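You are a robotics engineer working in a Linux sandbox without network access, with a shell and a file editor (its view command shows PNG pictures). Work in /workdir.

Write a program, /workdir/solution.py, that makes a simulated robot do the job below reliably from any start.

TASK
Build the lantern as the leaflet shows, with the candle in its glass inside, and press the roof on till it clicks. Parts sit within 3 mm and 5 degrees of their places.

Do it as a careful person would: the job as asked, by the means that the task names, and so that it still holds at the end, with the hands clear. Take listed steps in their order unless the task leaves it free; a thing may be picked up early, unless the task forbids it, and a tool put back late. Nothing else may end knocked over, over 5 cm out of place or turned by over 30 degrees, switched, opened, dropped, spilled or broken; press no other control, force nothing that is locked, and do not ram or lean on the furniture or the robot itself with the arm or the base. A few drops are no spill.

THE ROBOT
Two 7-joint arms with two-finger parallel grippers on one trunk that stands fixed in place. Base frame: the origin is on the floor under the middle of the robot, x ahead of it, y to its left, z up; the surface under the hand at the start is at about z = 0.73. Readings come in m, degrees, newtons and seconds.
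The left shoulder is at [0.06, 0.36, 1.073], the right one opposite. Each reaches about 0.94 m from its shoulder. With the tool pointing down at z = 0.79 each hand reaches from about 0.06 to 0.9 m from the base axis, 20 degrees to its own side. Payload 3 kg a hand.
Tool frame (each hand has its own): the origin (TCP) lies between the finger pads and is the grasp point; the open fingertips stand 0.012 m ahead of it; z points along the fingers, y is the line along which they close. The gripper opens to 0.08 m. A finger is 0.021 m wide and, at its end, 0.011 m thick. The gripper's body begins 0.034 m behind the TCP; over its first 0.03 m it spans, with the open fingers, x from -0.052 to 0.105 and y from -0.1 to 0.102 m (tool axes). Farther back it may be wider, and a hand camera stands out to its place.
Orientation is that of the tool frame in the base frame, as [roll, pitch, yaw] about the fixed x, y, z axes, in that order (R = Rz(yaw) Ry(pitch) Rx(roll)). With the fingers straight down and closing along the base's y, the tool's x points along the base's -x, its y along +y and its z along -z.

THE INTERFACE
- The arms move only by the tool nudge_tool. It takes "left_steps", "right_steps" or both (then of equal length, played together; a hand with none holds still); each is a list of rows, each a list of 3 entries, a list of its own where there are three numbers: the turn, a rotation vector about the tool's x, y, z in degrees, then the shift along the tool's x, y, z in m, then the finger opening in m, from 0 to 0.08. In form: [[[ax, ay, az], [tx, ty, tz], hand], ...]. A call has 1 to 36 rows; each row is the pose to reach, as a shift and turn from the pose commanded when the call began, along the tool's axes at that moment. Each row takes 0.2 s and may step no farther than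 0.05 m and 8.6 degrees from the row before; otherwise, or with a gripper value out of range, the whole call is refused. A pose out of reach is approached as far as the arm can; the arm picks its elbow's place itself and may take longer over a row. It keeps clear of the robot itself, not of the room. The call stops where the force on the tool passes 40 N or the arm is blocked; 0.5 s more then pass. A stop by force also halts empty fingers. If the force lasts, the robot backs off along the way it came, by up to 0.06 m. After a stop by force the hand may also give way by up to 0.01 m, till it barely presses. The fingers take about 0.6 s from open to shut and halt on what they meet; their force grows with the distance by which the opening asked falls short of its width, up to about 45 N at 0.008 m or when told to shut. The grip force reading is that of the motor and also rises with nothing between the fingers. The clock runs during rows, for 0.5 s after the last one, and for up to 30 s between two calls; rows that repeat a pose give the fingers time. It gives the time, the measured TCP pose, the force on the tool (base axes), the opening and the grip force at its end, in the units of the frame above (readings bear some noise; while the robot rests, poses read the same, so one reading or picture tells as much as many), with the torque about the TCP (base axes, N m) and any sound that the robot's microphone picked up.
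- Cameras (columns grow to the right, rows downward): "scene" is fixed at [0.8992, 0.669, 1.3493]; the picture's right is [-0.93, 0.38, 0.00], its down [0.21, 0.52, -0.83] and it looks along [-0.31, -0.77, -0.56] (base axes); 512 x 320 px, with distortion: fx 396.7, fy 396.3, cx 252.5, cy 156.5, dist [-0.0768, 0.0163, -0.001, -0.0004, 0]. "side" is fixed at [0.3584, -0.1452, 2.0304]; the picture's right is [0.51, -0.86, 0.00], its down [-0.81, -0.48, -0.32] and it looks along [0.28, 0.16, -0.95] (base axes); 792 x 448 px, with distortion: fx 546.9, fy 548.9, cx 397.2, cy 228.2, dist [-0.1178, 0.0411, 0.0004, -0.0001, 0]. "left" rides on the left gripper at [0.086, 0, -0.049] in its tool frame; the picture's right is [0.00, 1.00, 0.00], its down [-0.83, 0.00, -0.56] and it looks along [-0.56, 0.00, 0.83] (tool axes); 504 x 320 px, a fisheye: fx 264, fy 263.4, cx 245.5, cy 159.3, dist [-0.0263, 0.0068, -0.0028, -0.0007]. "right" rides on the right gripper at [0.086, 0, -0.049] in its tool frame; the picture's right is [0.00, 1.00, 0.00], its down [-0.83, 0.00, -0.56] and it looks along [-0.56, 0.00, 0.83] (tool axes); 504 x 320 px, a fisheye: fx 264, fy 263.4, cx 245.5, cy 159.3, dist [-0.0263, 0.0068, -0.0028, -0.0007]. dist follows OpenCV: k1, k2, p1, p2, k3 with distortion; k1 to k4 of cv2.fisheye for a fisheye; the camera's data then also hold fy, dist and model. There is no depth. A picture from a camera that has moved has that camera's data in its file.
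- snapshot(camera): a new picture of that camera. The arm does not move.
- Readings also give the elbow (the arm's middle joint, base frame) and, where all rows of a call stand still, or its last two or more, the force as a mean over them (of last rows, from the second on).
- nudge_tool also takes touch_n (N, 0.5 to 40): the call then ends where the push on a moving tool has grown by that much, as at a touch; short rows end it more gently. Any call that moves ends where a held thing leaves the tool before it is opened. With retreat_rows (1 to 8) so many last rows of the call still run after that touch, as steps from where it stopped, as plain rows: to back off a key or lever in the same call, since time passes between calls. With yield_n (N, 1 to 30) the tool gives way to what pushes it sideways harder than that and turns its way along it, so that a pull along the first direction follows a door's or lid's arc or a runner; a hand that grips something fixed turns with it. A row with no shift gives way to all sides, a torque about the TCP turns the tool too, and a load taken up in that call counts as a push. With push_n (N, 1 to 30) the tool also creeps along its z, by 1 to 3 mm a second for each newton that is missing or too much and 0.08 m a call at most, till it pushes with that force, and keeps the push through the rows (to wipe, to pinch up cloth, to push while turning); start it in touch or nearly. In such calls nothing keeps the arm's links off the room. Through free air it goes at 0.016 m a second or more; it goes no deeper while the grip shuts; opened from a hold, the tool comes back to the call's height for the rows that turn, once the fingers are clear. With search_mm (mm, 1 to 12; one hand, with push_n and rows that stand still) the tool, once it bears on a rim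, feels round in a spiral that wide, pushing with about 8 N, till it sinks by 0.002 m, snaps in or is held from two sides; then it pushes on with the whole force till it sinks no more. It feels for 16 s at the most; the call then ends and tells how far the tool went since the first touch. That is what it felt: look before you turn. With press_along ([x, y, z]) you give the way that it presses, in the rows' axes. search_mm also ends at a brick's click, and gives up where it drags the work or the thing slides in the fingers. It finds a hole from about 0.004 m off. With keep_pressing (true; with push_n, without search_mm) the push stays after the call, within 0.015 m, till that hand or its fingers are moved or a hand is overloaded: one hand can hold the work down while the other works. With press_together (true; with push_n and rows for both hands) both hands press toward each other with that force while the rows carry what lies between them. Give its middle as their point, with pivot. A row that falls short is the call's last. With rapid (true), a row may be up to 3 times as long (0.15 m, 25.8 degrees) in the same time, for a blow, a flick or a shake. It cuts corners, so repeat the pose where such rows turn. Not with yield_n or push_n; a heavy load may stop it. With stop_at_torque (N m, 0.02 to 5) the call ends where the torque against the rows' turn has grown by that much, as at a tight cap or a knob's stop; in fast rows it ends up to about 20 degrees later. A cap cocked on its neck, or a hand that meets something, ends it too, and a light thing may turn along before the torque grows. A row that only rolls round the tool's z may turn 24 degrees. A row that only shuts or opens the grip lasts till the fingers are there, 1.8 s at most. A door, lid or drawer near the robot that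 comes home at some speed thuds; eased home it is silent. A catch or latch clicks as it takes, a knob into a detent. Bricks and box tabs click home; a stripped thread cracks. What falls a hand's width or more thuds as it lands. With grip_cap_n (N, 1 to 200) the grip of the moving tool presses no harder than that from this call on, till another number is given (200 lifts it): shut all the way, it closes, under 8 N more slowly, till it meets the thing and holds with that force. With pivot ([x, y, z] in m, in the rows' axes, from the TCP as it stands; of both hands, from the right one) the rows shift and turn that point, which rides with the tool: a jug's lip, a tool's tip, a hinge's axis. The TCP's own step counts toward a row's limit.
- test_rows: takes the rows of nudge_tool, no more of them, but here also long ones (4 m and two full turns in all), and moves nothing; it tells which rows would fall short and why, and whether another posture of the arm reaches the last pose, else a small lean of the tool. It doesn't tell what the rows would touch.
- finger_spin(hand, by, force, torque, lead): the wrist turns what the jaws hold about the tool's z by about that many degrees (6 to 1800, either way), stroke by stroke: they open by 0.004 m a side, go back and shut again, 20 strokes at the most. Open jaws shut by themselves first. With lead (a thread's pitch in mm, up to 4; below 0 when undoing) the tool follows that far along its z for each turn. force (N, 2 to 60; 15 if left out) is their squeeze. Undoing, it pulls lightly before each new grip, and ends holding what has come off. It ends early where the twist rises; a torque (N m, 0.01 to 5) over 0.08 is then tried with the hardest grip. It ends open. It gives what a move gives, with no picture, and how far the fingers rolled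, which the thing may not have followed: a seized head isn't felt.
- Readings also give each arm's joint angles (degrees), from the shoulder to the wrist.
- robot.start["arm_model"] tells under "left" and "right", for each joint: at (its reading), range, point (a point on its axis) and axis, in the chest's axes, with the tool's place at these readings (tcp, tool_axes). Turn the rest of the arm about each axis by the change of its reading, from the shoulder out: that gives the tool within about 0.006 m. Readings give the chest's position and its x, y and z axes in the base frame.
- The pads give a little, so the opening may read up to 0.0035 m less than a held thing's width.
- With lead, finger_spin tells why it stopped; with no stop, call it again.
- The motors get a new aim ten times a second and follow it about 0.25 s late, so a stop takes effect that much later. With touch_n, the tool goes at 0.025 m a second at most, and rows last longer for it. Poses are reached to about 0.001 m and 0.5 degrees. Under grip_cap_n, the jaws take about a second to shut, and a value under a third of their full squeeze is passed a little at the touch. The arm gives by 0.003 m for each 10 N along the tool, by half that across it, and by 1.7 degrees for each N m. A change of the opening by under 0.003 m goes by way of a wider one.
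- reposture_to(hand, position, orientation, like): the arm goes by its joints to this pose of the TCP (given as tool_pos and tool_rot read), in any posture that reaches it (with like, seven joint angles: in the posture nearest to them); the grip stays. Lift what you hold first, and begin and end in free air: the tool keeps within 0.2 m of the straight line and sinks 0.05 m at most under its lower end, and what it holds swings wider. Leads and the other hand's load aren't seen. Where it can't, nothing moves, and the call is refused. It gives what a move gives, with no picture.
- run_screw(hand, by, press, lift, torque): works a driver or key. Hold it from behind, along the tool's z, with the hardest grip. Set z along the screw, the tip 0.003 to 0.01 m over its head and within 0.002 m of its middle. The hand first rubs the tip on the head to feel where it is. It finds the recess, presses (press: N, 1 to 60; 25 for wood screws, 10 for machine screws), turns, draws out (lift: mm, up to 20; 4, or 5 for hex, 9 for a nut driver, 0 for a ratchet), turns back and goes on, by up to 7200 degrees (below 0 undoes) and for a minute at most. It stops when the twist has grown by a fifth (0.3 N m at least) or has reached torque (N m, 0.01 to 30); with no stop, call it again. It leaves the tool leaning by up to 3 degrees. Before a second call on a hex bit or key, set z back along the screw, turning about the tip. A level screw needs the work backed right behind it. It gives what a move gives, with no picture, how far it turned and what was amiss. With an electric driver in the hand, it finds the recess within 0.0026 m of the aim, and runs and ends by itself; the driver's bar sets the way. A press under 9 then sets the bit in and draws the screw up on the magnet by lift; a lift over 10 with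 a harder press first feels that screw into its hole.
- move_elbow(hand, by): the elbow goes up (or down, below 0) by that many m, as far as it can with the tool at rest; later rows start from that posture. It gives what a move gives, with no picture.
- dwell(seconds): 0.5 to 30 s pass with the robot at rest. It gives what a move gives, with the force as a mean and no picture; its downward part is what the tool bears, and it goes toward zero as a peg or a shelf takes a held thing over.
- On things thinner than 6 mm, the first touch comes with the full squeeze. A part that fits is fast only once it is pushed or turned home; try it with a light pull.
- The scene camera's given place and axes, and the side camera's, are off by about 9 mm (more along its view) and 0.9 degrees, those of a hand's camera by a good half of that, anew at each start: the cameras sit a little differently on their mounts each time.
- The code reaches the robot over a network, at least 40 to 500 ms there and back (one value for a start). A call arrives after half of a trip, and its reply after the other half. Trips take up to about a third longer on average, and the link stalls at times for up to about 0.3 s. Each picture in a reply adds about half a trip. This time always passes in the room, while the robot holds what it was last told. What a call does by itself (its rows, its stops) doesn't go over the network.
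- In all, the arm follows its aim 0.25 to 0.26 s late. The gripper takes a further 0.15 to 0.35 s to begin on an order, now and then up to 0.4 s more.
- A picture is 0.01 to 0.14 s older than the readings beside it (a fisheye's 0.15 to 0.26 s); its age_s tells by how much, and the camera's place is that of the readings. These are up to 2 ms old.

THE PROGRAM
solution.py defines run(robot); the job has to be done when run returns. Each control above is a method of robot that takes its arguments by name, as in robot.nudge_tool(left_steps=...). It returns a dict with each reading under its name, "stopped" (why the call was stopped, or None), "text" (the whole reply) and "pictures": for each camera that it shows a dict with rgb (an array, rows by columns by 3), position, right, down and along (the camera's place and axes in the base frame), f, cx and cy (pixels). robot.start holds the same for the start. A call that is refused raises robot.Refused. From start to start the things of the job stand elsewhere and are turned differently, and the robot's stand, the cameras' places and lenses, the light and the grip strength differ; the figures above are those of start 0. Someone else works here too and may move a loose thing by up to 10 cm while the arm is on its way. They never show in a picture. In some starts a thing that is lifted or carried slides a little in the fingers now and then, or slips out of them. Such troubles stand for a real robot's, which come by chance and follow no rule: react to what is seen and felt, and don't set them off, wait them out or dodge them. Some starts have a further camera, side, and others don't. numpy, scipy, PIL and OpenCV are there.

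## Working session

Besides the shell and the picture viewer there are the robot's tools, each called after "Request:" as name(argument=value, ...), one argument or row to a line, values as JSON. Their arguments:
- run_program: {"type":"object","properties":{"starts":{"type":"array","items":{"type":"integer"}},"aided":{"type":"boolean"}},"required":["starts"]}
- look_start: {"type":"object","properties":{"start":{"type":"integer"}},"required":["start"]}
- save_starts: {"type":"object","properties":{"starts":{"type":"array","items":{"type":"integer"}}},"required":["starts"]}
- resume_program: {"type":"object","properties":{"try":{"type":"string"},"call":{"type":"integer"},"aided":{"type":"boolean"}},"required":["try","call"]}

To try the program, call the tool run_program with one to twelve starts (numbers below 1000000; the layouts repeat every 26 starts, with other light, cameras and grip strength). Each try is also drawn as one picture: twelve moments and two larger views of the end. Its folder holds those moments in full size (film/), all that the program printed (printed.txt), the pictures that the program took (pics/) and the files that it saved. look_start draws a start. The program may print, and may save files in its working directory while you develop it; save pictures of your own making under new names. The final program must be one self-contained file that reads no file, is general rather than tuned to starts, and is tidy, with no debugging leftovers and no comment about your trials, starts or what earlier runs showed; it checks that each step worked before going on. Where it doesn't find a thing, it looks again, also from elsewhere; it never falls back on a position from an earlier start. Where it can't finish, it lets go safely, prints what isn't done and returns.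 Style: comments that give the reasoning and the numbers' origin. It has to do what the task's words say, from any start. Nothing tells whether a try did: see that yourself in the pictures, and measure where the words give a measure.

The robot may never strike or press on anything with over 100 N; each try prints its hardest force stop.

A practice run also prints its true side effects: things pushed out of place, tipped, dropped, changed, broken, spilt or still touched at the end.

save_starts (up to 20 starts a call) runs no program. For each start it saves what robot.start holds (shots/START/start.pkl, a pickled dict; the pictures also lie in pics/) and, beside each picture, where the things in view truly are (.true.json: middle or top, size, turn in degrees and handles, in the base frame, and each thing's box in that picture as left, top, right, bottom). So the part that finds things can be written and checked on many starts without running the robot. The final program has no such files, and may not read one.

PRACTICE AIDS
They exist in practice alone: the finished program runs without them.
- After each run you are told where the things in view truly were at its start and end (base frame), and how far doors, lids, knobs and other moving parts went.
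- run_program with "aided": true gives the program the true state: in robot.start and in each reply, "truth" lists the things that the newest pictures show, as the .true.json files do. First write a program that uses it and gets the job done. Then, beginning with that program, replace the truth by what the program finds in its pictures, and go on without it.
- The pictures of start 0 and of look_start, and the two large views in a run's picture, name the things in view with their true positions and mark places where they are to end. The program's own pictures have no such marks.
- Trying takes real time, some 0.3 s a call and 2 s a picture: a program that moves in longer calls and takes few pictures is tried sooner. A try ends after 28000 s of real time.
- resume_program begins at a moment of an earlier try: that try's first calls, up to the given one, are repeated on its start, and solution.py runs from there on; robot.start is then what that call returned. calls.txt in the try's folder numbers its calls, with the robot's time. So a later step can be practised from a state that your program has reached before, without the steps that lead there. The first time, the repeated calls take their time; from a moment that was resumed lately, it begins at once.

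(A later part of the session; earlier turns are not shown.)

Request:
run_program(
  starts=[112,113,114,115,116,117,118,119,120,121,122,123],
)

```text
start 112: the program ran to its end; ended at 750 s after 449 calls; force stops 0; side effects: none; picture: runs/039_start112/film.png
truly, at the start (base frame, m): amber votive glass middle [0.682, -0.337, 0.759], turned -70.0 degrees; striped votive candle middle [0.865, -0.047, 0.77], turned -113.0 degrees; lantern pane middle [0.715, 0.267, 0.783], turned 0.0 degrees; lantern pane middle [0.715, 0.167, 0.783], turned 0.0 degrees; lantern pane middle [0.715, 0.217, 0.783], turned 0.0 degrees; lantern pane middle [0.715, 0.117, 0.783], turned 0.0 degrees; lantern roof middle [0.839, -0.204, 0.77], turned -89.0 degrees; lantern frame middle [0.68, -0.02, 0.79], turned -90.0 degrees; lantern board middle [0.735, -0.02, 0.743], turned -90.0 degrees
truly, at the end (base frame, m): amber votive glass middle [0.681, -0.02, 0.771], turned -70.0 degrees; striped votive candle middle [0.681, -0.02, 0.787], turned -49.0 degrees; lantern pane middle [0.719, -0.02, 0.795], turned -90.0 degrees; lantern pane middle [0.68, -0.059, 0.795], turned 0.0 degrees; lantern pane middle [0.642, -0.02, 0.795], turned -90.0 degrees; lantern pane middle [0.681, 0.02, 0.795], turned 0.0 degrees; lantern roof middle [0.68, -0.02, 0.865], turned -90.0 degrees; lantern frame middle [0.68, -0.02, 0.79], turned -90.0 degrees
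The lantern is built and its roof has clicked on.

start 113: the program ran to its end; ended at 640 s after 464 calls; force stops 0; side effects: none; picture: runs/039_start113/film.png
truly, at the start (base frame, m): amber votive glass middle [0.85, -0.037, 0.759], turned -53.0 degrees; striped votive candle middle [0.595, -0.253, 0.77], turned -7.0 degrees; lantern pane middle [0.715, 0.217, 0.783], turned 0.0 degrees; lantern pane middle [0.715, 0.117, 0.783], turned 0.0 degrees; lantern pane middle [0.715, 0.167, 0.783], turned 0.0 degrees; lantern pane middle [0.715, 0.067, 0.783], turned 0.0 degrees; lantern roof middle [0.754, -0.302, 0.77], turned -112.0 degrees; lantern frame middle [0.68, -0.07, 0.79], turned -90.0 degrees; lantern board middle [0.735, -0.07, 0.743], turned -90.0 degrees
truly, at the end (base frame, m): amber votive glass middle [0.68, -0.07, 0.771], turned -110.0 degrees; striped votive candle middle [0.679, -0.069, 0.787], turned -7.0 degrees; lantern pane middle [0.641, -0.069, 0.795], turned -90.0 degrees; lantern pane middle [0.68, -0.031, 0.795], turned 0.0 degrees; lantern pane middle [0.719, -0.07, 0.795], turned -90.0 degrees; lantern pane middle [0.679, -0.109, 0.795], turned 0.0 degrees; lantern roof middle [0.68, -0.07, 0.865], turned -90.0 degrees; lantern frame middle [0.68, -0.07, 0.79], turned -90.0 degrees; lantern board middle [0.735, -0.07, 0.743], turned -90.0 degrees
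The lantern is built and its roof has clicked on.

start 114: the program ran to its end; ended at 650 s after 382 calls; force stops 0; side effects: none; picture: runs/039_start114/film.png
truly, at the start (base frame, m): amber votive glass middle [0.769, -0.098, 0.759], turned 176.0 degrees; striped votive candle middle [0.617, -0.246, 0.77], turned 70.0 degrees; lantern pane middle [0.715, 0.267, 0.783], turned 0.0 degrees; lantern pane middle [0.715, 0.167, 0.783], turned 0.0 degrees; lantern pane middle [0.715, 0.217, 0.783], turned 0.0 degrees; lantern pane middle [0.715, 0.117, 0.783], turned 0.0 degrees; lantern roof middle [0.826, -0.261, 0.77], turned -125.0 degrees; lantern frame middle [0.68, -0.02, 0.79], turned -90.0 degrees; lantern board middle [0.735, -0.02, 0.743], turned -90.0 degrees
truly, at the end (base frame, m): amber votive glass middle [0.68, -0.02, 0.771], turned -164.0 degrees; striped votive candle middle [0.68, -0.019, 0.787], turned 71.0 degrees; lantern pane middle [0.719, -0.02, 0.795], turned -90.0 degrees; lantern pane middle [0.68, -0.059, 0.795], turned 0.0 degrees; lantern pane middle [0.641, -0.02, 0.795], turned -90.0 degrees; lantern pane middle [0.68, 0.019, 0.795], turned 0.0 degrees; lantern roof middle [0.68, -0.02, 0.865], turned -90.0 degrees; lantern frame middle [0.68, -0.02, 0.79], turned -90.0 degrees
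The lantern is built and its roof has clicked on.

start 115: the program ran to its end; ended at 644 s after 433 calls; force stops 0; side effects: none; picture: runs/039_start115/film.png
truly, at the start (base frame, m): amber votive glass middle [0.597, -0.224, 0.759], turned 49.0 degrees; striped votive candle middle [0.817, -0.076, 0.77], turned 99.0 degrees; lantern pane middle [0.715, 0.267, 0.783], turned 0.0 degrees; lantern pane middle [0.715, 0.167, 0.783], turned 0.0 degrees; lantern pane middle [0.715, 0.217, 0.783], turned 0.0 degrees; lantern pane middle [0.715, 0.117, 0.783], turned 0.0 degrees; lantern roof middle [0.766, -0.249, 0.77], turned 68.0 degrees; lantern frame middle [0.68, -0.02, 0.79], turned -90.0 degrees
truly, at the end (base frame, m): amber votive glass middle [0.68, -0.02, 0.771], turned 48.0 degrees; striped votive candle middle [0.68, -0.02, 0.787], turned 83.0 degrees; lantern pane middle [0.719, -0.019, 0.795], turned -90.0 degrees; lantern pane middle [0.681, -0.059, 0.795], turned 0.0 degrees; lantern pane middle [0.642, -0.021, 0.795], turned -90.0 degrees; lantern pane middle [0.681, 0.019, 0.795], turned 0.0 degrees; lantern roof middle [0.68, -0.02, 0.865], turned 90.0 degrees; lantern frame middle [0.68, -0.02, 0.79], turned -90.0 degrees
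The lantern is built and its roof has clicked on.

start 116: the program ran to its end; ended at 578 s after 420 calls; force stops 0; side effects: none; picture: runs/039_start116/film.png
truly, at the start (base frame, m): amber votive glass middle [0.695, -0.131, 0.759], turned 139.0 degrees; striped votive candle middle [0.801, -0.089, 0.77], turned -134.0 degrees; lantern pane middle [0.715, 0.267, 0.783], turned 0.0 degrees; lantern pane middle [0.715, 0.167, 0.783], turned 0.0 degrees; lantern pane middle [0.715, 0.217, 0.783], turned 0.0 degrees; lantern pane middle [0.715, 0.117, 0.783], turned 0.0 degrees; lantern roof middle [0.803, -0.266, 0.77], turned -110.0 degrees; lantern frame middle [0.68, -0.02, 0.79], turned -90.0 degrees; lantern board middle [0.735, -0.02, 0.743], turned -90.0 degrees
truly, at the end (base frame, m): amber votive glass middle [0.68, -0.02, 0.771], turned 45.0 degrees; striped votive candle middle [0.68, -0.02, 0.787], turned -143.0 degrees; lantern pane middle [0.72, -0.02, 0.795], turned -90.0 degrees; lantern pane middle [0.68, -0.059, 0.795], turned 0.0 degrees; lantern pane middle [0.642, -0.02, 0.795], turned -90.0 degrees; lantern pane middle [0.68, 0.02, 0.795], turned 0.0 degrees; lantern roof middle [0.68, -0.02, 0.865], turned -90.0 degrees; lantern frame middle [0.68, -0.02, 0.79], turned -90.0 degrees
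The lantern is built and its roof has clicked on.

start 117: the program ran to its end; ended at 661 s after 430 calls; force stops 0; side effects: none; picture: runs/039_start117/film.png
truly, at the start (base frame, m): amber votive glass middle [0.634, -0.218, 0.759], turned 18.0 degrees; striped votive candle middle [0.592, -0.028, 0.77], turned -121.0 degrees; lantern pane middle [0.715, 0.317, 0.783], turned 0.0 degrees; lantern pane middle [0.715, 0.217, 0.783], turned 0.0 degrees; lantern pane middle [0.715, 0.267, 0.783], turned 0.0 degrees; lantern pane middle [0.715, 0.167, 0.783], turned 0.0 degrees; lantern roof middle [0.778, -0.254, 0.77], turned -91.0 degrees; lantern frame middle [0.68, 0.03, 0.79], turned -90.0 degrees; lantern board middle [0.735, 0.03, 0.743], turned -90.0 degrees
truly, at the end (base frame, m): amber votive glass middle [0.68, 0.03, 0.771], turned 19.0 degrees; striped votive candle middle [0.681, 0.03, 0.787], turned 35.0 degrees; lantern pane middle [0.719, 0.03, 0.795], turned -90.0 degrees; lantern pane middle [0.68, -0.009, 0.795], turned 0.0 degrees; lantern pane middle [0.642, 0.03, 0.795], turned -90.0 degrees; lantern pane middle [0.68, 0.07, 0.795], turned 0.0 degrees; lantern roof middle [0.68, 0.03, 0.865], turned -90.0 degrees; lantern frame middle [0.68, 0.03, 0.79], turned -90.0 degrees; lantern board middle [0.735, 0.03, 0.743], turned -90.0 degrees
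The lantern is built and its roof has clicked on.

start 118: the program ran to its end; ended at 681 s after 449 calls; force stops 0; side effects: none; picture: runs/039_start118/film.png
truly, at the start (base frame, m): amber votive glass middle [0.613, -0.382, 0.759], turned 53.0 degrees; striped votive candle middle [0.841, -0.229, 0.77], turned 109.0 degrees; lantern pane middle [0.715, 0.217, 0.783], turned 0.0 degrees; lantern pane middle [0.715, 0.117, 0.783], turned 0.0 degrees; lantern pane middle [0.715, 0.167, 0.783], turned 0.0 degrees; lantern pane middle [0.715, 0.067, 0.783], turned 0.0 degrees; lantern roof middle [0.802, -0.344, 0.77], turned -147.0 degrees; lantern frame middle [0.68, -0.07, 0.79], turned -90.0 degrees; lantern board middle [0.735, -0.07, 0.743], turned -90.0 degrees
truly, at the end (base frame, m): amber votive glass middle [0.679, -0.07, 0.771], turned 51.0 degrees; striped votive candle middle [0.679, -0.07, 0.787], turned 89.0 degrees; lantern pane middle [0.719, -0.071, 0.795], turned -90.0 degrees; lantern pane middle [0.68, -0.109, 0.795], turned 0.0 degrees; lantern pane middle [0.641, -0.071, 0.795], turned -90.0 degrees; lantern pane middle [0.681, -0.031, 0.795], turned 0.0 degrees; lantern roof middle [0.68, -0.07, 0.865], turned 180.0 degrees; lantern frame middle [0.68, -0.07, 0.79], turned -90.0 degrees
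Looking again: the candle is no longer where it was
The lantern is built and its roof has clicked on.

start 119: the program ran to its end; ended at 704 s after 411 calls; force stops 0; side effects: none; picture: runs/039_start119/film.png
truly, at the start (base frame, m): amber votive glass middle [0.681, -0.246, 0.759], turned -45.0 degrees; striped votive candle middle [0.649, -0.358, 0.77], turned -43.0 degrees; lantern pane middle [0.715, 0.217, 0.783], turned 0.0 degrees; lantern pane middle [0.715, 0.117, 0.783], turned 0.0 degrees; lantern pane middle [0.715, 0.167, 0.783], turned 0.0 degrees; lantern pane middle [0.715, 0.067, 0.783], turned 0.0 degrees; lantern roof middle [0.839, -0.311, 0.77], turned -92.0 degrees; lantern frame middle [0.68, -0.07, 0.79], turned -90.0 degrees; lantern board middle [0.735, -0.07, 0.743], turned -90.0 degrees
truly, at the end (base frame, m): striped votive candle middle [0.68, -0.07, 0.787], turned -43.0 degrees; lantern pane middle [0.719, -0.071, 0.795], turned -90.0 degrees; lantern pane middle [0.68, -0.109, 0.795], turned 0.0 degrees; lantern pane middle [0.641, -0.07, 0.795], turned -90.0 degrees; lantern pane middle [0.68, -0.032, 0.795], turned 0.0 degrees; lantern roof middle [0.68, -0.07, 0.865], turned -90.0 degrees; lantern frame middle [0.68, -0.07, 0.79], turned -90.0 degrees
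The lantern is built and its roof has clicked on.

start 120: the program ran to its end; ended at 753 s after 424 calls; force stops 0; side effects: none; picture: runs/039_start120/film.png
truly, at the start (base frame, m): amber votive glass middle [0.784, 0.066, 0.759], turned -173.0 degrees; striped votive candle middle [0.748, -0.136, 0.77], turned -110.0 degrees; lantern pane middle [0.715, 0.267, 0.783], turned 0.0 degrees; lantern pane middle [0.715, 0.167, 0.783], turned 0.0 degrees; lantern pane middle [0.715, 0.217, 0.783], turned 0.0 degrees; lantern pane middle [0.715, 0.117, 0.783], turned 0.0 degrees; lantern roof middle [0.824, -0.258, 0.77], turned 9.0 degrees; lantern frame middle [0.68, -0.02, 0.79], turned -90.0 degrees; lantern board middle [0.735, -0.02, 0.743], turned -90.0 degrees
truly, at the end (base frame, m): amber votive glass middle [0.681, -0.018, 0.771], turned -84.0 degrees; striped votive candle middle [0.68, -0.019, 0.787], turned -33.0 degrees; lantern pane middle [0.72, -0.018, 0.795], turned -90.0 degrees; lantern pane middle [0.681, -0.059, 0.795], turned 0.0 degrees; lantern pane middle [0.641, -0.019, 0.795], turned -90.0 degrees; lantern pane middle [0.681, 0.019, 0.795], turned 0.0 degrees; lantern roof middle [0.68, -0.019, 0.865], turned 0.0 degrees; lantern frame middle [0.68, -0.019, 0.79], turned -90.0 degrees
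The lantern is built and its roof has clicked on.

start 121: the program ran to its end; ended at 671 s after 441 calls; force stops 0; side effects: none; picture: runs/039_start121/film.png
truly, at the start (base frame, m): amber votive glass middle [0.812, -0.258, 0.759], turned -131.0 degrees; striped votive candle middle [0.659, -0.305, 0.77], turned 141.0 degrees; lantern pane middle [0.715, 0.267, 0.783], turned 0.0 degrees; lantern pane middle [0.715, 0.167, 0.783], turned 0.0 degrees; lantern pane middle [0.715, 0.217, 0.783], turned 0.0 degrees; lantern pane middle [0.715, 0.117, 0.783], turned 0.0 degrees; lantern roof middle [0.819, -0.087, 0.77], turned 174.0 degrees; lantern frame middle [0.68, -0.02, 0.79], turned -90.0 degrees; lantern board middle [0.735, -0.02, 0.743], turned -90.0 degrees
truly, at the end (base frame, m): amber votive glass middle [0.68, -0.02, 0.771], turned -133.0 degrees; lantern pane middle [0.719, -0.02, 0.795], turned -90.0 degrees; lantern pane middle [0.679, -0.059, 0.795], turned 0.0 degrees; lantern pane middle [0.64, -0.021, 0.795], turned -90.0 degrees; lantern pane middle [0.68, 0.019, 0.795], turned 0.0 degrees; lantern roof middle [0.68, -0.02, 0.865], turned -179.0 degrees; lantern frame middle [0.68, -0.02, 0.79], turned -90.0 degrees
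Looking again: the part has slipped from the right hand
The lantern is built and its roof has clicked on.

start 122: the program ran to its end; ended at 778 s after 471 calls; force stops 0; side effects: none; picture: runs/039_start122/film.png
truly, at the start (base frame, m): amber votive glass middle [0.709, 0.182, 0.759], turned 110.0 degrees; striped votive candle middle [0.76, -0.058, 0.77], turned -116.0 degrees; lantern pane middle [0.815, 0.367, 0.783], turned 0.0 degrees; lantern pane middle [0.815, 0.267, 0.783], turned 0.0 degrees; lantern pane middle [0.815, 0.317, 0.783], turned 0.0 degrees; lantern pane middle [0.815, 0.217, 0.783], turned 0.0 degrees; lantern roof middle [0.857, -0.051, 0.77], turned 79.0 degrees; lantern frame middle [0.78, 0.08, 0.79], turned -90.0 degrees
truly, at the end (base frame, m): amber votive glass middle [0.78, 0.081, 0.771], turned 118.0 degrees; striped votive candle middle [0.781, 0.08, 0.787], turned -173.0 degrees; lantern pane middle [0.742, 0.08, 0.795], turned -90.0 degrees; lantern pane middle [0.78, 0.041, 0.795], turned 0.0 degrees; lantern pane middle [0.819, 0.079, 0.795], turned -90.0 degrees; lantern pane middle [0.78, 0.119, 0.795], turned 0.0 degrees; lantern roof middle [0.78, 0.08, 0.865], turned 90.0 degrees; door middle [0.1, -0.572, 0.999], turned to 0.0 degrees (shut 0.0, open 100.0); lantern frame middle [0.78, 0.08, 0.79], turned -90.0 degrees
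truly, parts that move: door turns from 0 (shut) to 100 (open) degrees: 0 at the start, 0 to 0 on the way, 0 at the end
The lantern is built and its roof has clicked on.

start 123: the program ran to its end; ended at 794 s after 433 calls; force stops 0; side effects: none; picture: runs/039_start123/film.png
truly, at the start (base frame, m): amber votive glass middle [0.617, -0.025, 0.756], turned -78.0 degrees; striped votive candle middle [0.638, -0.135, 0.77], turned -144.0 degrees; lantern pane middle [0.765, 0.217, 0.783], turned 0.0 degrees; lantern pane middle [0.765, 0.117, 0.783], turned 0.0 degrees; lantern pane middle [0.765, 0.167, 0.783], turned 0.0 degrees; lantern pane middle [0.765, 0.067, 0.783], turned 0.0 degrees; lantern roof middle [0.879, -0.087, 0.77], turned -77.0 degrees; lantern frame middle [0.73, -0.07, 0.79], turned -90.0 degrees; lantern board middle [0.785, -0.07, 0.743], turned -90.0 degrees
truly, at the end (base frame, m): amber votive glass middle [0.73, -0.069, 0.771], turned -77.0 degrees; striped votive candle middle [0.73, -0.069, 0.787], turned 29.0 degrees; lantern pane middle [0.769, -0.07, 0.795], turned -90.0 degrees; lantern pane middle [0.73, -0.031, 0.795], turned 0.0 degrees; lantern pane middle [0.691, -0.07, 0.795], turned -90.0 degrees; lantern pane middle [0.73, -0.109, 0.795], turned 0.0 degrees; lantern roof middle [0.73, -0.07, 0.865], turned -179.0 degrees; lantern frame middle [0.73, -0.07, 0.79], turned -90.0 degrees
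The lantern is built and its roof has clicked on.
```

View /workdir/runs/039_start119/film.png

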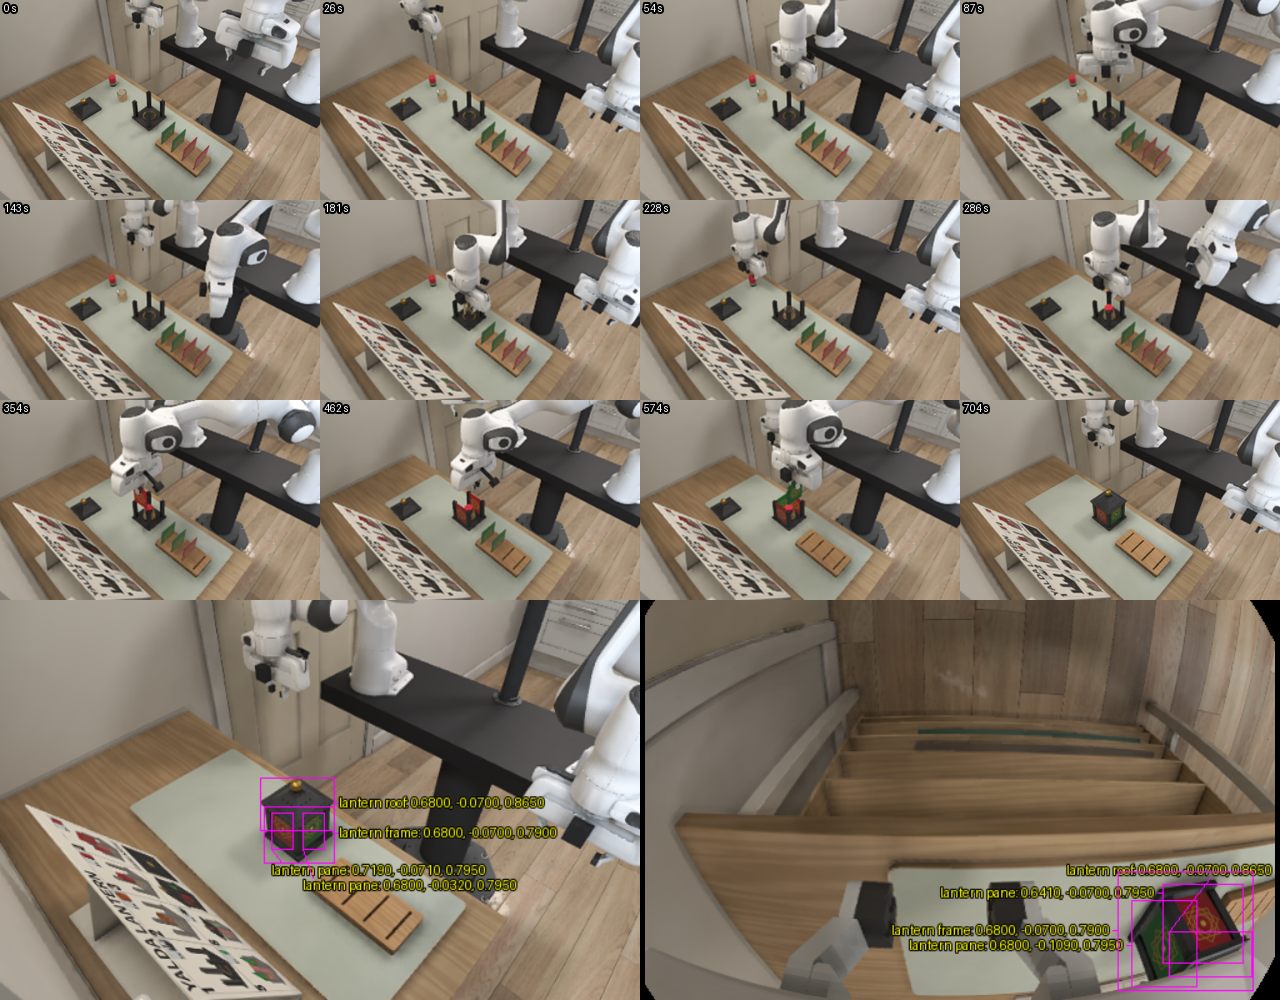

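View /workdir/runs/039_start121/film.png

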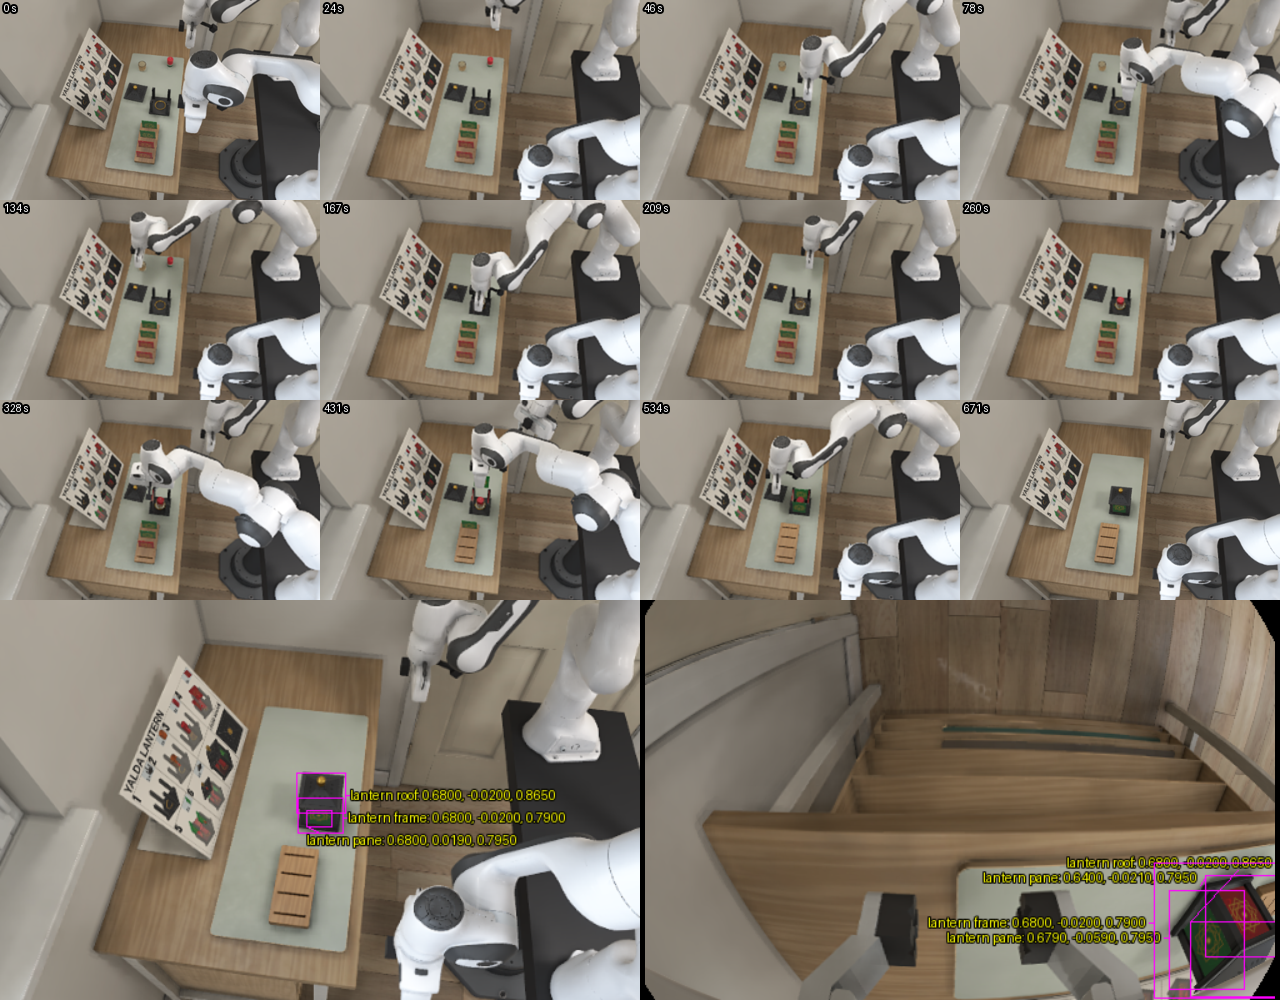

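```bash
cd /workdir; ls runs/039_start121 runs/039_start121/film; ls runs/039_start121/pics | tail -30; grep -c snap runs/039_start1*/calls.txt; tail -5 runs/039_start121/calls.txt | cut -c1-200
```

```text
runs/039_start121:
calls.txt
film
film.png
pics
printed.txt
solution.py

runs/039_start121/film:
00_0s.png
01_24s.png
02_46s.png
03_78s.png
04_134s.png
05_167s.png
06_209s.png
07_260s.png
08_328s.png
09_431s.png
10_534s.png
11_671s.png
394_left.json
394_left.png
400_right.json
400_right.png
413_left.json
413_left.png
417_left.json
417_left.png
420_left.json
420_left.png
423_left.json
423_left.png
427_right.json
427_right.png
430_right.json
430_right.png
433_right.json
433_right.png
436_right.json
436_right.png
441_right.json
441_right.png
456_left.json
456_left.png
461_right.json
461_right.png
480_left.json
480_left.png
485_right.json
485_right.png
runs/039_start112/calls.txt:52
runs/039_start113/calls.txt:52
runs/039_start114/calls.txt:51
runs/039_start115/calls.txt:52
runs/039_start116/calls.txt:51
runs/039_start117/calls.txt:51
runs/039_start118/calls.txt:61
runs/039_start119/calls.txt:51
runs/039_start120/calls.txt:53
runs/039_start121/calls.txt:60
runs/039_start122/calls.txt:55
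runs/039_start123/calls.txt:51
437 662.8 s move_elbow
438 664.2 s nudge_tool
439 665.5 s nudge_tool
440 665.7 s snapshot
441 670.6 s nudge_tool
```

```bash
cd /workdir; ls runs/039_start119/pics | grep png | tail -12 | tr '\n' ' '; echo; ls runs/039_start121/pics | grep png | tail -22 | tr '\n' ' '; python - <<'EOF'
import cv2,glob,numpy as np
def pick(s,ks):
    L=sorted(glob.glob(f'runs/039_start{s}/pics/*.png')); return [cv2.resize(cv2.imread(L[k]),None,fx=1.2,fy=1.2,interpolation=cv2.INTER_CUBIC) for k in ks]
a=pick(119,[-6,-7]); b=pick(121,[-15,-16])
cv2.imwrite('v/a.png',np.vstack([np.hstack(a),np.hstack(b)]))
EOF
```

```text
355_right.png 361_left.png 365_left.png 382_right.png 387_left.png 405_right.png 410_left.png 415_right.png 430_left.png 435_right.png 450_left.png 455_right.png 
332_left.png 346_right.png 351_left.png 355_left.png 369_right.png 374_left.png 389_right.png 394_left.png 400_right.png 413_left.png 417_left.png 420_left.png 423_left.png 427_right.png 430_right.png 433_right.png 436_right.png 441_right.png 456_left.png 461_right.png 480_left.png 485_right.png 
```

View /workdir/v/a.png

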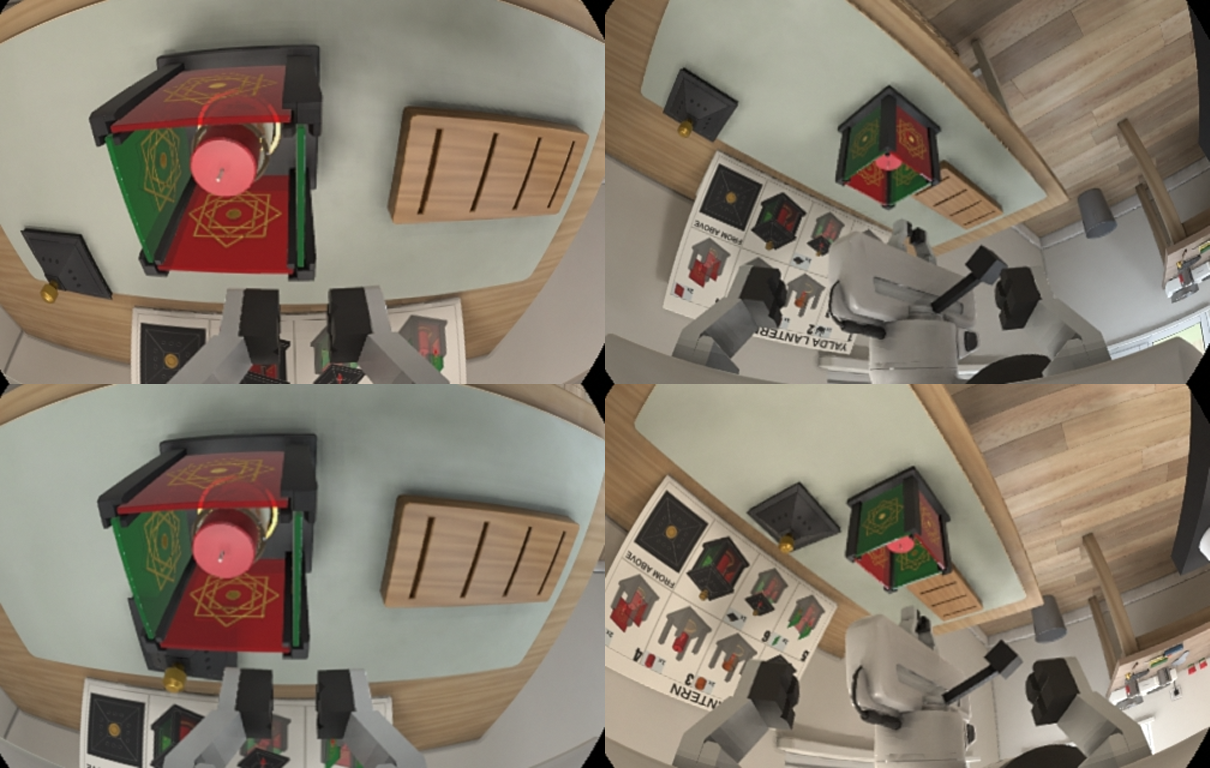

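Request:
run_program(
  starts=[124,125,126,127,128,129,130,131,132,133,134,135],
)

```text
start 124: the program ran to its end; ended at 589 s after 401 calls; force stops 0; side effects: none; picture: runs/040_start124/film.png
truly, at the start (base frame, m): amber votive glass middle [0.588, -0.148, 0.759], turned -21.0 degrees; striped votive candle middle [0.656, -0.285, 0.77], turned -152.0 degrees; lantern pane middle [0.715, 0.267, 0.783], turned 0.0 degrees; lantern pane middle [0.715, 0.167, 0.783], turned 0.0 degrees; lantern pane middle [0.715, 0.217, 0.783], turned 0.0 degrees; lantern pane middle [0.715, 0.117, 0.783], turned 0.0 degrees; lantern roof middle [0.773, -0.249, 0.77], turned 2.0 degrees; lantern frame middle [0.68, -0.02, 0.79], turned -90.0 degrees; lantern board middle [0.735, -0.02, 0.743], turned -90.0 degrees
truly, at the end (base frame, m): amber votive glass middle [0.68, -0.021, 0.771], turned -32.0 degrees; striped votive candle middle [0.68, -0.02, 0.787], turned -152.0 degrees; lantern pane middle [0.719, -0.02, 0.795], turned -90.0 degrees; lantern pane middle [0.68, -0.059, 0.795], turned 0.0 degrees; lantern pane middle [0.641, -0.02, 0.795], turned -90.0 degrees; lantern pane middle [0.681, 0.019, 0.795], turned 0.0 degrees; lantern roof middle [0.68, -0.02, 0.865], turned 0.0 degrees; lantern frame middle [0.68, -0.02, 0.79], turned -90.0 degrees
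The lantern is built and its roof has clicked on.

start 125: the program ran to its end; ended at 698 s after 438 calls; force stops 0; side effects: none; picture: runs/040_start125/film.png
truly, at the start (base frame, m): amber votive glass middle [0.728, -0.067, 0.759], turned -117.0 degrees; striped votive candle middle [0.725, -0.162, 0.77], turned 18.0 degrees; lantern pane middle [0.765, 0.317, 0.783], turned 0.0 degrees; lantern pane middle [0.765, 0.217, 0.783], turned 0.0 degrees; lantern pane middle [0.765, 0.267, 0.783], turned 0.0 degrees; lantern pane middle [0.765, 0.167, 0.783], turned 0.0 degrees; lantern roof middle [0.826, -0.232, 0.77], turned -74.0 degrees; lantern frame middle [0.73, 0.03, 0.79], turned -90.0 degrees
truly, at the end (base frame, m): amber votive glass middle [0.731, 0.03, 0.771], turned -156.0 degrees; striped votive candle middle [0.73, 0.031, 0.787], turned 16.0 degrees; lantern pane middle [0.691, 0.029, 0.795], turned -91.0 degrees; lantern pane middle [0.729, -0.01, 0.795], turned -1.0 degrees; lantern pane middle [0.769, 0.029, 0.795], turned -91.0 degrees; lantern pane middle [0.73, 0.068, 0.795], turned -1.0 degrees; lantern roof middle [0.73, 0.029, 0.865], turned -91.0 degrees
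Looking again: the glass is no longer where it was
The lantern is built and its roof has clicked on.

start 126: the program ran to its end; ended at 580 s after 394 calls; force stops 0; side effects: none; picture: runs/040_start126/film.png
truly, at the start (base frame, m): amber votive glass middle [0.589, -0.03, 0.759], turned 93.0 degrees; striped votive candle middle [0.783, 0.045, 0.77], turned -27.0 degrees; lantern pane middle [0.715, 0.367, 0.783], turned 0.0 degrees; lantern pane middle [0.715, 0.267, 0.783], turned 0.0 degrees; lantern pane middle [0.715, 0.317, 0.783], turned 0.0 degrees; lantern pane middle [0.715, 0.217, 0.783], turned 0.0 degrees; lantern roof middle [0.722, -0.19, 0.77], turned 0.0 degrees; lantern frame middle [0.68, 0.08, 0.79], turned -90.0 degrees; lantern board middle [0.735, 0.08, 0.743], turned -90.0 degrees
truly, at the end (base frame, m): amber votive glass middle [0.679, 0.08, 0.771], turned 76.0 degrees; striped votive candle middle [0.678, 0.08, 0.787], turned -10.0 degrees; lantern pane middle [0.641, 0.08, 0.795], turned -90.0 degrees; lantern pane middle [0.68, 0.041, 0.795], turned 0.0 degrees; lantern pane middle [0.719, 0.079, 0.795], turned -90.0 degrees; lantern pane middle [0.68, 0.119, 0.795], turned 0.0 degrees; lantern roof middle [0.68, 0.08, 0.865], turned 0.0 degrees; lantern frame middle [0.68, 0.08, 0.79], turned -90.0 degrees; lantern board middle [0.735, 0.08, 0.743], turned -90.0 degrees
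The lantern is built and its roof has clicked on.

start 127: the program ran to its end; ended at 610 s after 427 calls; force stops 0; side effects: none; picture: runs/040_start127/film.png
truly, at the start (base frame, m): amber votive glass middle [0.847, -0.048, 0.759], turned 34.0 degrees; striped votive candle middle [0.633, -0.289, 0.77], turned 178.0 degrees; lantern pane middle [0.715, 0.267, 0.783], turned 0.0 degrees; lantern pane middle [0.715, 0.167, 0.783], turned 0.0 degrees; lantern pane middle [0.715, 0.217, 0.783], turned 0.0 degrees; lantern pane middle [0.715, 0.117, 0.783], turned 0.0 degrees; lantern roof middle [0.775, -0.168, 0.77], turned 102.0 degrees; lantern frame middle [0.68, -0.02, 0.79], turned -90.0 degrees; lantern board middle [0.735, -0.02, 0.743], turned -90.0 degrees
truly, at the end (base frame, m): amber votive glass middle [0.681, -0.02, 0.771], turned 73.0 degrees; striped votive candle middle [0.681, -0.02, 0.787], turned 179.0 degrees; lantern pane middle [0.719, -0.019, 0.795], turned -90.0 degrees; lantern pane middle [0.68, -0.059, 0.795], turned 0.0 degrees; lantern pane middle [0.641, -0.021, 0.795], turned -89.0 degrees; lantern pane middle [0.679, 0.019, 0.795], turned 0.0 degrees; lantern roof middle [0.68, -0.02, 0.865], turned 91.0 degrees; lantern frame middle [0.68, -0.02, 0.79], turned -90.0 degrees
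The lantern is built and its roof has clicked on.

start 128: the program ran to its end; ended at 784 s after 508 calls; force stops 0; side effects: none; picture: runs/040_start128/film.png
truly, at the start (base frame, m): amber votive glass middle [0.846, -0.009, 0.759], turned -123.0 degrees; striped votive candle middle [0.805, -0.162, 0.77], turned -69.0 degrees; lantern pane middle [0.715, 0.217, 0.783], turned 0.0 degrees; lantern pane middle [0.715, 0.117, 0.783], turned 0.0 degrees; lantern pane middle [0.715, 0.167, 0.783], turned 0.0 degrees; lantern pane middle [0.715, 0.067, 0.783], turned 0.0 degrees; lantern roof middle [0.833, -0.271, 0.77], turned 34.0 degrees; lantern frame middle [0.68, -0.07, 0.79], turned -90.0 degrees; lantern board middle [0.735, -0.07, 0.743], turned -90.0 degrees
truly, at the end (base frame, m): amber votive glass middle [0.681, -0.069, 0.771], turned 164.0 degrees; striped votive candle middle [0.681, -0.069, 0.787], turned -68.0 degrees; lantern pane middle [0.719, -0.07, 0.795], turned -90.0 degrees; lantern pane middle [0.68, -0.11, 0.795], turned 0.0 degrees; lantern pane middle [0.64, -0.069, 0.795], turned -90.0 degrees; lantern pane middle [0.68, -0.031, 0.795], turned 0.0 degrees; lantern roof middle [0.68, -0.07, 0.865], turned 0.0 degrees; lantern frame middle [0.68, -0.07, 0.79], turned -90.0 degrees
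Looking again: the part has slipped from the left hand
Looking again: the part has slipped from the left hand
The lantern is built and its roof has clicked on.

start 129: the program ran to its end; ended at 747 s after 504 calls; force stops 0; side effects: none; picture: runs/040_start129/film.png
truly, at the start (base frame, m): amber votive glass middle [0.592, -0.256, 0.759], turned 135.0 degrees; striped votive candle middle [0.773, -0.25, 0.77], turned -179.0 degrees; lantern pane middle [0.715, 0.317, 0.783], turned 0.0 degrees; lantern pane middle [0.715, 0.217, 0.783], turned 0.0 degrees; lantern pane middle [0.715, 0.267, 0.783], turned 0.0 degrees; lantern pane middle [0.715, 0.167, 0.783], turned 0.0 degrees; lantern roof middle [0.823, -0.073, 0.77], turned 150.0 degrees; lantern frame middle [0.68, 0.03, 0.79], turned -90.0 degrees; lantern board middle [0.735, 0.03, 0.743], turned -90.0 degrees
truly, at the end (base frame, m): amber votive glass middle [0.68, 0.031, 0.771], turned 136.0 degrees; striped votive candle middle [0.68, 0.032, 0.787], turned -179.0 degrees; lantern pane middle [0.64, 0.031, 0.795], turned -90.0 degrees; lantern pane middle [0.679, -0.009, 0.795], turned 1.0 degrees; lantern pane middle [0.718, 0.031, 0.795], turned -90.0 degrees; lantern pane middle [0.678, 0.069, 0.795], turned 0.0 degrees; lantern roof middle [0.679, 0.031, 0.865], turned -179.0 degrees; lantern frame middle [0.679, 0.031, 0.79], turned -89.0 degrees; lantern board middle [0.735, 0.03, 0.743], turned -90.0 degrees
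Looking again: the part is not firmly in the left hand
Looking again: the roof is no longer where it was
Looking again: the part has slipped from the right hand
The lantern is built and its roof has clicked on.

start 130: the program ran to its end; ended at 580 s after 404 calls; force stops 0; side effects: none; picture: runs/040_start130/film.png
truly, at the start (base frame, m): amber votive glass middle [0.796, 0.071, 0.759], turned -148.0 degrees; striped votive candle middle [0.611, -0.236, 0.77], turned 78.0 degrees; lantern pane middle [0.715, 0.267, 0.783], turned 0.0 degrees; lantern pane middle [0.715, 0.167, 0.783], turned 0.0 degrees; lantern pane middle [0.715, 0.217, 0.783], turned 0.0 degrees; lantern pane middle [0.715, 0.117, 0.783], turned 0.0 degrees; lantern roof middle [0.827, -0.123, 0.77], turned -173.0 degrees; lantern frame middle [0.68, -0.02, 0.79], turned -90.0 degrees; lantern board middle [0.735, -0.02, 0.743], turned -90.0 degrees
truly, at the end (base frame, m): amber votive glass middle [0.682, -0.02, 0.771], turned -137.0 degrees; striped votive candle middle [0.683, -0.02, 0.787], turned 77.0 degrees; lantern pane middle [0.719, -0.021, 0.795], turned -90.0 degrees; lantern pane middle [0.681, -0.059, 0.795], turned -1.0 degrees; lantern pane middle [0.642, -0.02, 0.795], turned -91.0 degrees; lantern pane middle [0.682, 0.019, 0.795], turned 0.0 degrees; lantern roof middle [0.681, -0.02, 0.865], turned 179.0 degrees; lantern frame middle [0.681, -0.02, 0.79], turned -91.0 degrees
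The lantern is built and its roof has clicked on.

start 131: the program ran to its end; ended at 869 s after 536 calls; force stops 0; side effects: none; picture: runs/040_start131/film.png
truly, at the start (base frame, m): amber votive glass middle [0.7, -0.199, 0.759], turned 40.0 degrees; striped votive candle middle [0.832, 0.007, 0.77], turned -44.0 degrees; lantern pane middle [0.765, 0.317, 0.783], turned 0.0 degrees; lantern pane middle [0.765, 0.217, 0.783], turned 0.0 degrees; lantern pane middle [0.765, 0.267, 0.783], turned 0.0 degrees; lantern pane middle [0.765, 0.167, 0.783], turned 0.0 degrees; lantern roof middle [0.819, -0.21, 0.77], turned 136.0 degrees; lantern frame middle [0.73, 0.03, 0.79], turned -90.0 degrees; lantern board middle [0.785, 0.03, 0.743], turned -90.0 degrees
truly, at the end (base frame, m): amber votive glass middle [0.73, 0.03, 0.771], turned 43.0 degrees; striped votive candle middle [0.729, 0.03, 0.787], turned -61.0 degrees; lantern pane middle [0.769, 0.03, 0.795], turned -90.0 degrees; lantern pane middle [0.731, -0.008, 0.795], turned 0.0 degrees; lantern pane middle [0.691, 0.031, 0.795], turned -90.0 degrees; lantern pane middle [0.731, 0.069, 0.795], turned 0.0 degrees; lantern roof middle [0.73, 0.031, 0.866], turned 179.0 degrees; lantern frame middle [0.73, 0.03, 0.79], turned -90.0 degrees
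Looking again: the candle is no longer where it was
The lantern is built and its roof has clicked on.

start 132: the program ran to its end; ended at 628 s after 436 calls; force stops 0; side effects: none; picture: runs/040_start132/film.png
truly, at the start (base frame, m): amber votive glass middle [0.809, -0.023, 0.759], turned 24.0 degrees; striped votive candle middle [0.642, -0.151, 0.77], turned -64.0 degrees; lantern pane middle [0.715, 0.267, 0.783], turned 0.0 degrees; lantern pane middle [0.715, 0.167, 0.783], turned 0.0 degrees; lantern pane middle [0.715, 0.217, 0.783], turned 0.0 degrees; lantern pane middle [0.715, 0.117, 0.783], turned 0.0 degrees; lantern roof middle [0.789, -0.224, 0.77], turned -144.0 degrees; lantern frame middle [0.68, -0.02, 0.79], turned -90.0 degrees; lantern board middle [0.735, -0.02, 0.743], turned -90.0 degrees
truly, at the end (base frame, m): amber votive glass middle [0.679, -0.02, 0.771], turned -38.0 degrees; striped votive candle middle [0.68, -0.02, 0.787], turned -113.0 degrees; lantern pane middle [0.719, -0.02, 0.795], turned -91.0 degrees; lantern pane middle [0.679, -0.059, 0.795], turned 0.0 degrees; lantern pane middle [0.641, -0.02, 0.795], turned -90.0 degrees; lantern pane middle [0.68, 0.018, 0.795], turned 0.0 degrees; lantern roof middle [0.68, -0.02, 0.865], turned 180.0 degrees; lantern frame middle [0.68, -0.02, 0.79], turned -90.0 degrees
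The lantern is built and its roof has clicked on.

start 133: the program ran to its end; ended at 547 s after 409 calls; force stops 0; side effects: none; picture: runs/040_start133/film.png
truly, at the start (base frame, m): amber votive glass middle [0.592, -0.158, 0.759], turned -54.0 degrees; striped votive candle middle [0.794, -0.093, 0.77], turned 70.0 degrees; lantern pane middle [0.715, 0.267, 0.783], turned 0.0 degrees; lantern pane middle [0.715, 0.167, 0.783], turned 0.0 degrees; lantern pane middle [0.715, 0.217, 0.783], turned 0.0 degrees; lantern pane middle [0.715, 0.117, 0.783], turned 0.0 degrees; lantern roof middle [0.728, -0.258, 0.77], turned -112.0 degrees; lantern frame middle [0.68, -0.02, 0.79], turned -90.0 degrees; lantern board middle [0.735, -0.02, 0.743], turned -90.0 degrees
truly, at the end (base frame, m): amber votive glass middle [0.68, -0.02, 0.771], turned -67.0 degrees; striped votive candle middle [0.68, -0.019, 0.787], turned 66.0 degrees; lantern pane middle [0.719, -0.02, 0.795], turned -90.0 degrees; lantern pane middle [0.68, -0.059, 0.795], turned 0.0 degrees; lantern pane middle [0.641, -0.02, 0.795], turned -90.0 degrees; lantern pane middle [0.68, 0.02, 0.795], turned 0.0 degrees; lantern roof middle [0.68, -0.02, 0.865], turned -90.0 degrees; lantern frame middle [0.68, -0.02, 0.79], turned -90.0 degrees
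The lantern is built and its roof has clicked on.

start 134: the program ran to its end; ended at 732 s after 499 calls; force stops 0; side effects: none; picture: runs/040_start134/film.png
truly, at the start (base frame, m): amber votive glass middle [0.721, -0.271, 0.759], turned -109.0 degrees; striped votive candle middle [0.647, -0.31, 0.77], turned -146.0 degrees; lantern pane middle [0.765, 0.217, 0.783], turned 0.0 degrees; lantern pane middle [0.765, 0.117, 0.783], turned 0.0 degrees; lantern pane middle [0.765, 0.167, 0.783], turned 0.0 degrees; lantern pane middle [0.765, 0.067, 0.783], turned 0.0 degrees; lantern roof middle [0.854, -0.294, 0.77], turned 149.0 degrees; lantern frame middle [0.73, -0.07, 0.79], turned -90.0 degrees; lantern board middle [0.785, -0.07, 0.743], turned -90.0 degrees
truly, at the end (base frame, m): amber votive glass middle [0.73, -0.07, 0.771], turned -112.0 degrees; striped votive candle middle [0.729, -0.071, 0.787], turned -146.0 degrees; lantern pane middle [0.769, -0.07, 0.795], turned -90.0 degrees; lantern pane middle [0.729, -0.109, 0.795], turned 0.0 degrees; lantern pane middle [0.69, -0.069, 0.795], turned -90.0 degrees; lantern pane middle [0.73, -0.031, 0.795], turned 0.0 degrees; lantern roof middle [0.73, -0.07, 0.865], turned -180.0 degrees; lantern frame middle [0.73, -0.07, 0.79], turned -90.0 degrees
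Looking again: the part has slipped from the right hand
Looking again: the part is not firmly in the left hand
The lantern is built and its roof has clicked on.

start 135: the program ran to its end; ended at 624 s after 440 calls; force stops 0; side effects: none; picture: runs/040_start135/film.png
truly, at the start (base frame, m): amber votive glass middle [0.637, -0.32, 0.759], turned 177.0 degrees; striped votive candle middle [0.845, -0.25, 0.77], turned -1.0 degrees; lantern pane middle [0.715, 0.267, 0.783], turned 0.0 degrees; lantern pane middle [0.715, 0.167, 0.783], turned 0.0 degrees; lantern pane middle [0.715, 0.217, 0.783], turned 0.0 degrees; lantern pane middle [0.715, 0.117, 0.783], turned 0.0 degrees; lantern roof middle [0.823, 0.003, 0.77], turned 96.0 degrees; lantern frame middle [0.68, -0.02, 0.79], turned -90.0 degrees
truly, at the end (base frame, m): amber votive glass middle [0.679, -0.019, 0.771], turned 177.0 degrees; striped votive candle middle [0.68, -0.019, 0.787], turned -1.0 degrees; lantern pane middle [0.719, -0.021, 0.795], turned -90.0 degrees; lantern pane middle [0.68, -0.058, 0.795], turned 0.0 degrees; lantern pane middle [0.641, -0.02, 0.795], turned -90.0 degrees; lantern pane middle [0.679, 0.019, 0.795], turned 0.0 degrees; lantern roof middle [0.68, -0.02, 0.865], turned 0.0 degrees; lantern frame middle [0.68, -0.02, 0.79], turned -90.0 degrees
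The lantern is built and its roof has clicked on.
```

```bash
cd /workdir; for s in 128 129 134; do echo "-- $s"; ls runs/040_start$s/pics | grep png | sed 's/.png//; s/_left/l/; s/_right/r/' | tr '\n' ' '; echo; done; cat falls.py | head -20
```

```text
-- 128
000l 000r 000_scene 000_side 005l 008l 012l 015l 021r 024r 028r 032r 038r 044r 050r 056r 068l 074l 080l 086l 096l 124l 145l 148l 151l 155l 159r 162r 166r 169r 175l 195l 198l 201l 205l 209r 212r 215r 219r 225l 241r 247l 261r 267l 272r 293l 299r 312l 318r 323l 342r 347l 361r 366l 375l 393r 398l 409r 415l 423l 442r 447l 460r 466l 470l 486r 492l 506r 511l 517r 531l 536r 550l 555r 
-- 129
000l 000r 000_scene 000_side 005l 008l 012l 016l 021r 024r 028r 031r 037r 043r 049r 055r 067l 073l 079l 085l 096r 112l 118r 132l 137r 142r 161l 167r 181l 186r 192l 206l 210l 213l 216l 221r 224r 227r 230r 236l 256r 262l 276r 281l 290l 308r 313l 326r 331l 340l 354r 360l 373r 379l 383l 403r 408l 422r 427l 432r 436l 440l 443l 446l 450r 453r 456r 459r 464r 481l 484l 488l 491l 495r 498r 501r 504r 509r 526l 531r 545l 550r 
-- 134
000l 000r 000_scene 000_side 005l 008l 012l 015l 020r 024r 028r 031r 037r 043r 049r 055r 067l 073l 079l 085l 096r 117l 123r 136l 142r 146r 167l 170l 173l 177l 181r 184r 188r 191r 196r 212l 217r 231l 237r 242l 266r 271l 286r 292l 300l 326r 331l 349r 354l 363l 380r 385l 400r 405l 409l 424l 427l 430l 433l 437r 440r 444r 447r 452l 469r 474l 493r 498l 503r 521l 526r 540l 545r 
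import sys,re,glob
for d in sorted(glob.glob('runs/0*_*')):
    if int(d[5:8])<int(sys.argv[1]): continue
    try: L=open(d+'/trace.txt').read().split('\n')
    except: continue
    name=''
    for i,l in enumerate(L):
        m=re.match(r'== (insert|set_aside) \S+ (\w+)\[.*?t([\d.]+)',l)
        if m: name=m[2]; what=m[1]; tilt=m[3]
        if 'left the tool' in l and re.match(r' +\d+ [lr] ',l) and "'x'" not in l:
            z=re.search(r'\[([^\]]*)\]',l)[1].split(); k='pane' if name in('red','green') else name
            after=re.findall(k+r'\[[-\d,]+\]y-?\d+t\d+',' '.join(L[i:i+30]))
            print(d[5:],what,name,'t'+tilt,'tcp',[round(float(a)) for a in z],'crash' if 'crash' in l else 'thud' if 'thud' in l else '',after[-1:] )
```

```bash
cd /workdir; python - <<'EOF'
import cv2,glob,numpy as np
def g(s,n):
    f=glob.glob(f'runs/040_start{s}/pics/{n}_*.png')[0]; im=cv2.resize(cv2.imread(f),None,fx=.75,fy=.75,interpolation=cv2.INTER_AREA); cv2.putText(im,f'{s}:{n}',(30,20),0,.6,(0,255,255),2); return im
R=[[g(128,n) for n in ('124','151','175','201')],[g(129,n) for n in ('192','213','464','495')],[g(134,n) for n in ('146','184','409','427')]]
cv2.imwrite('v/a.png',np.vstack([np.hstack(r) for r in R]))
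EOF
```

```text
(no output)
```

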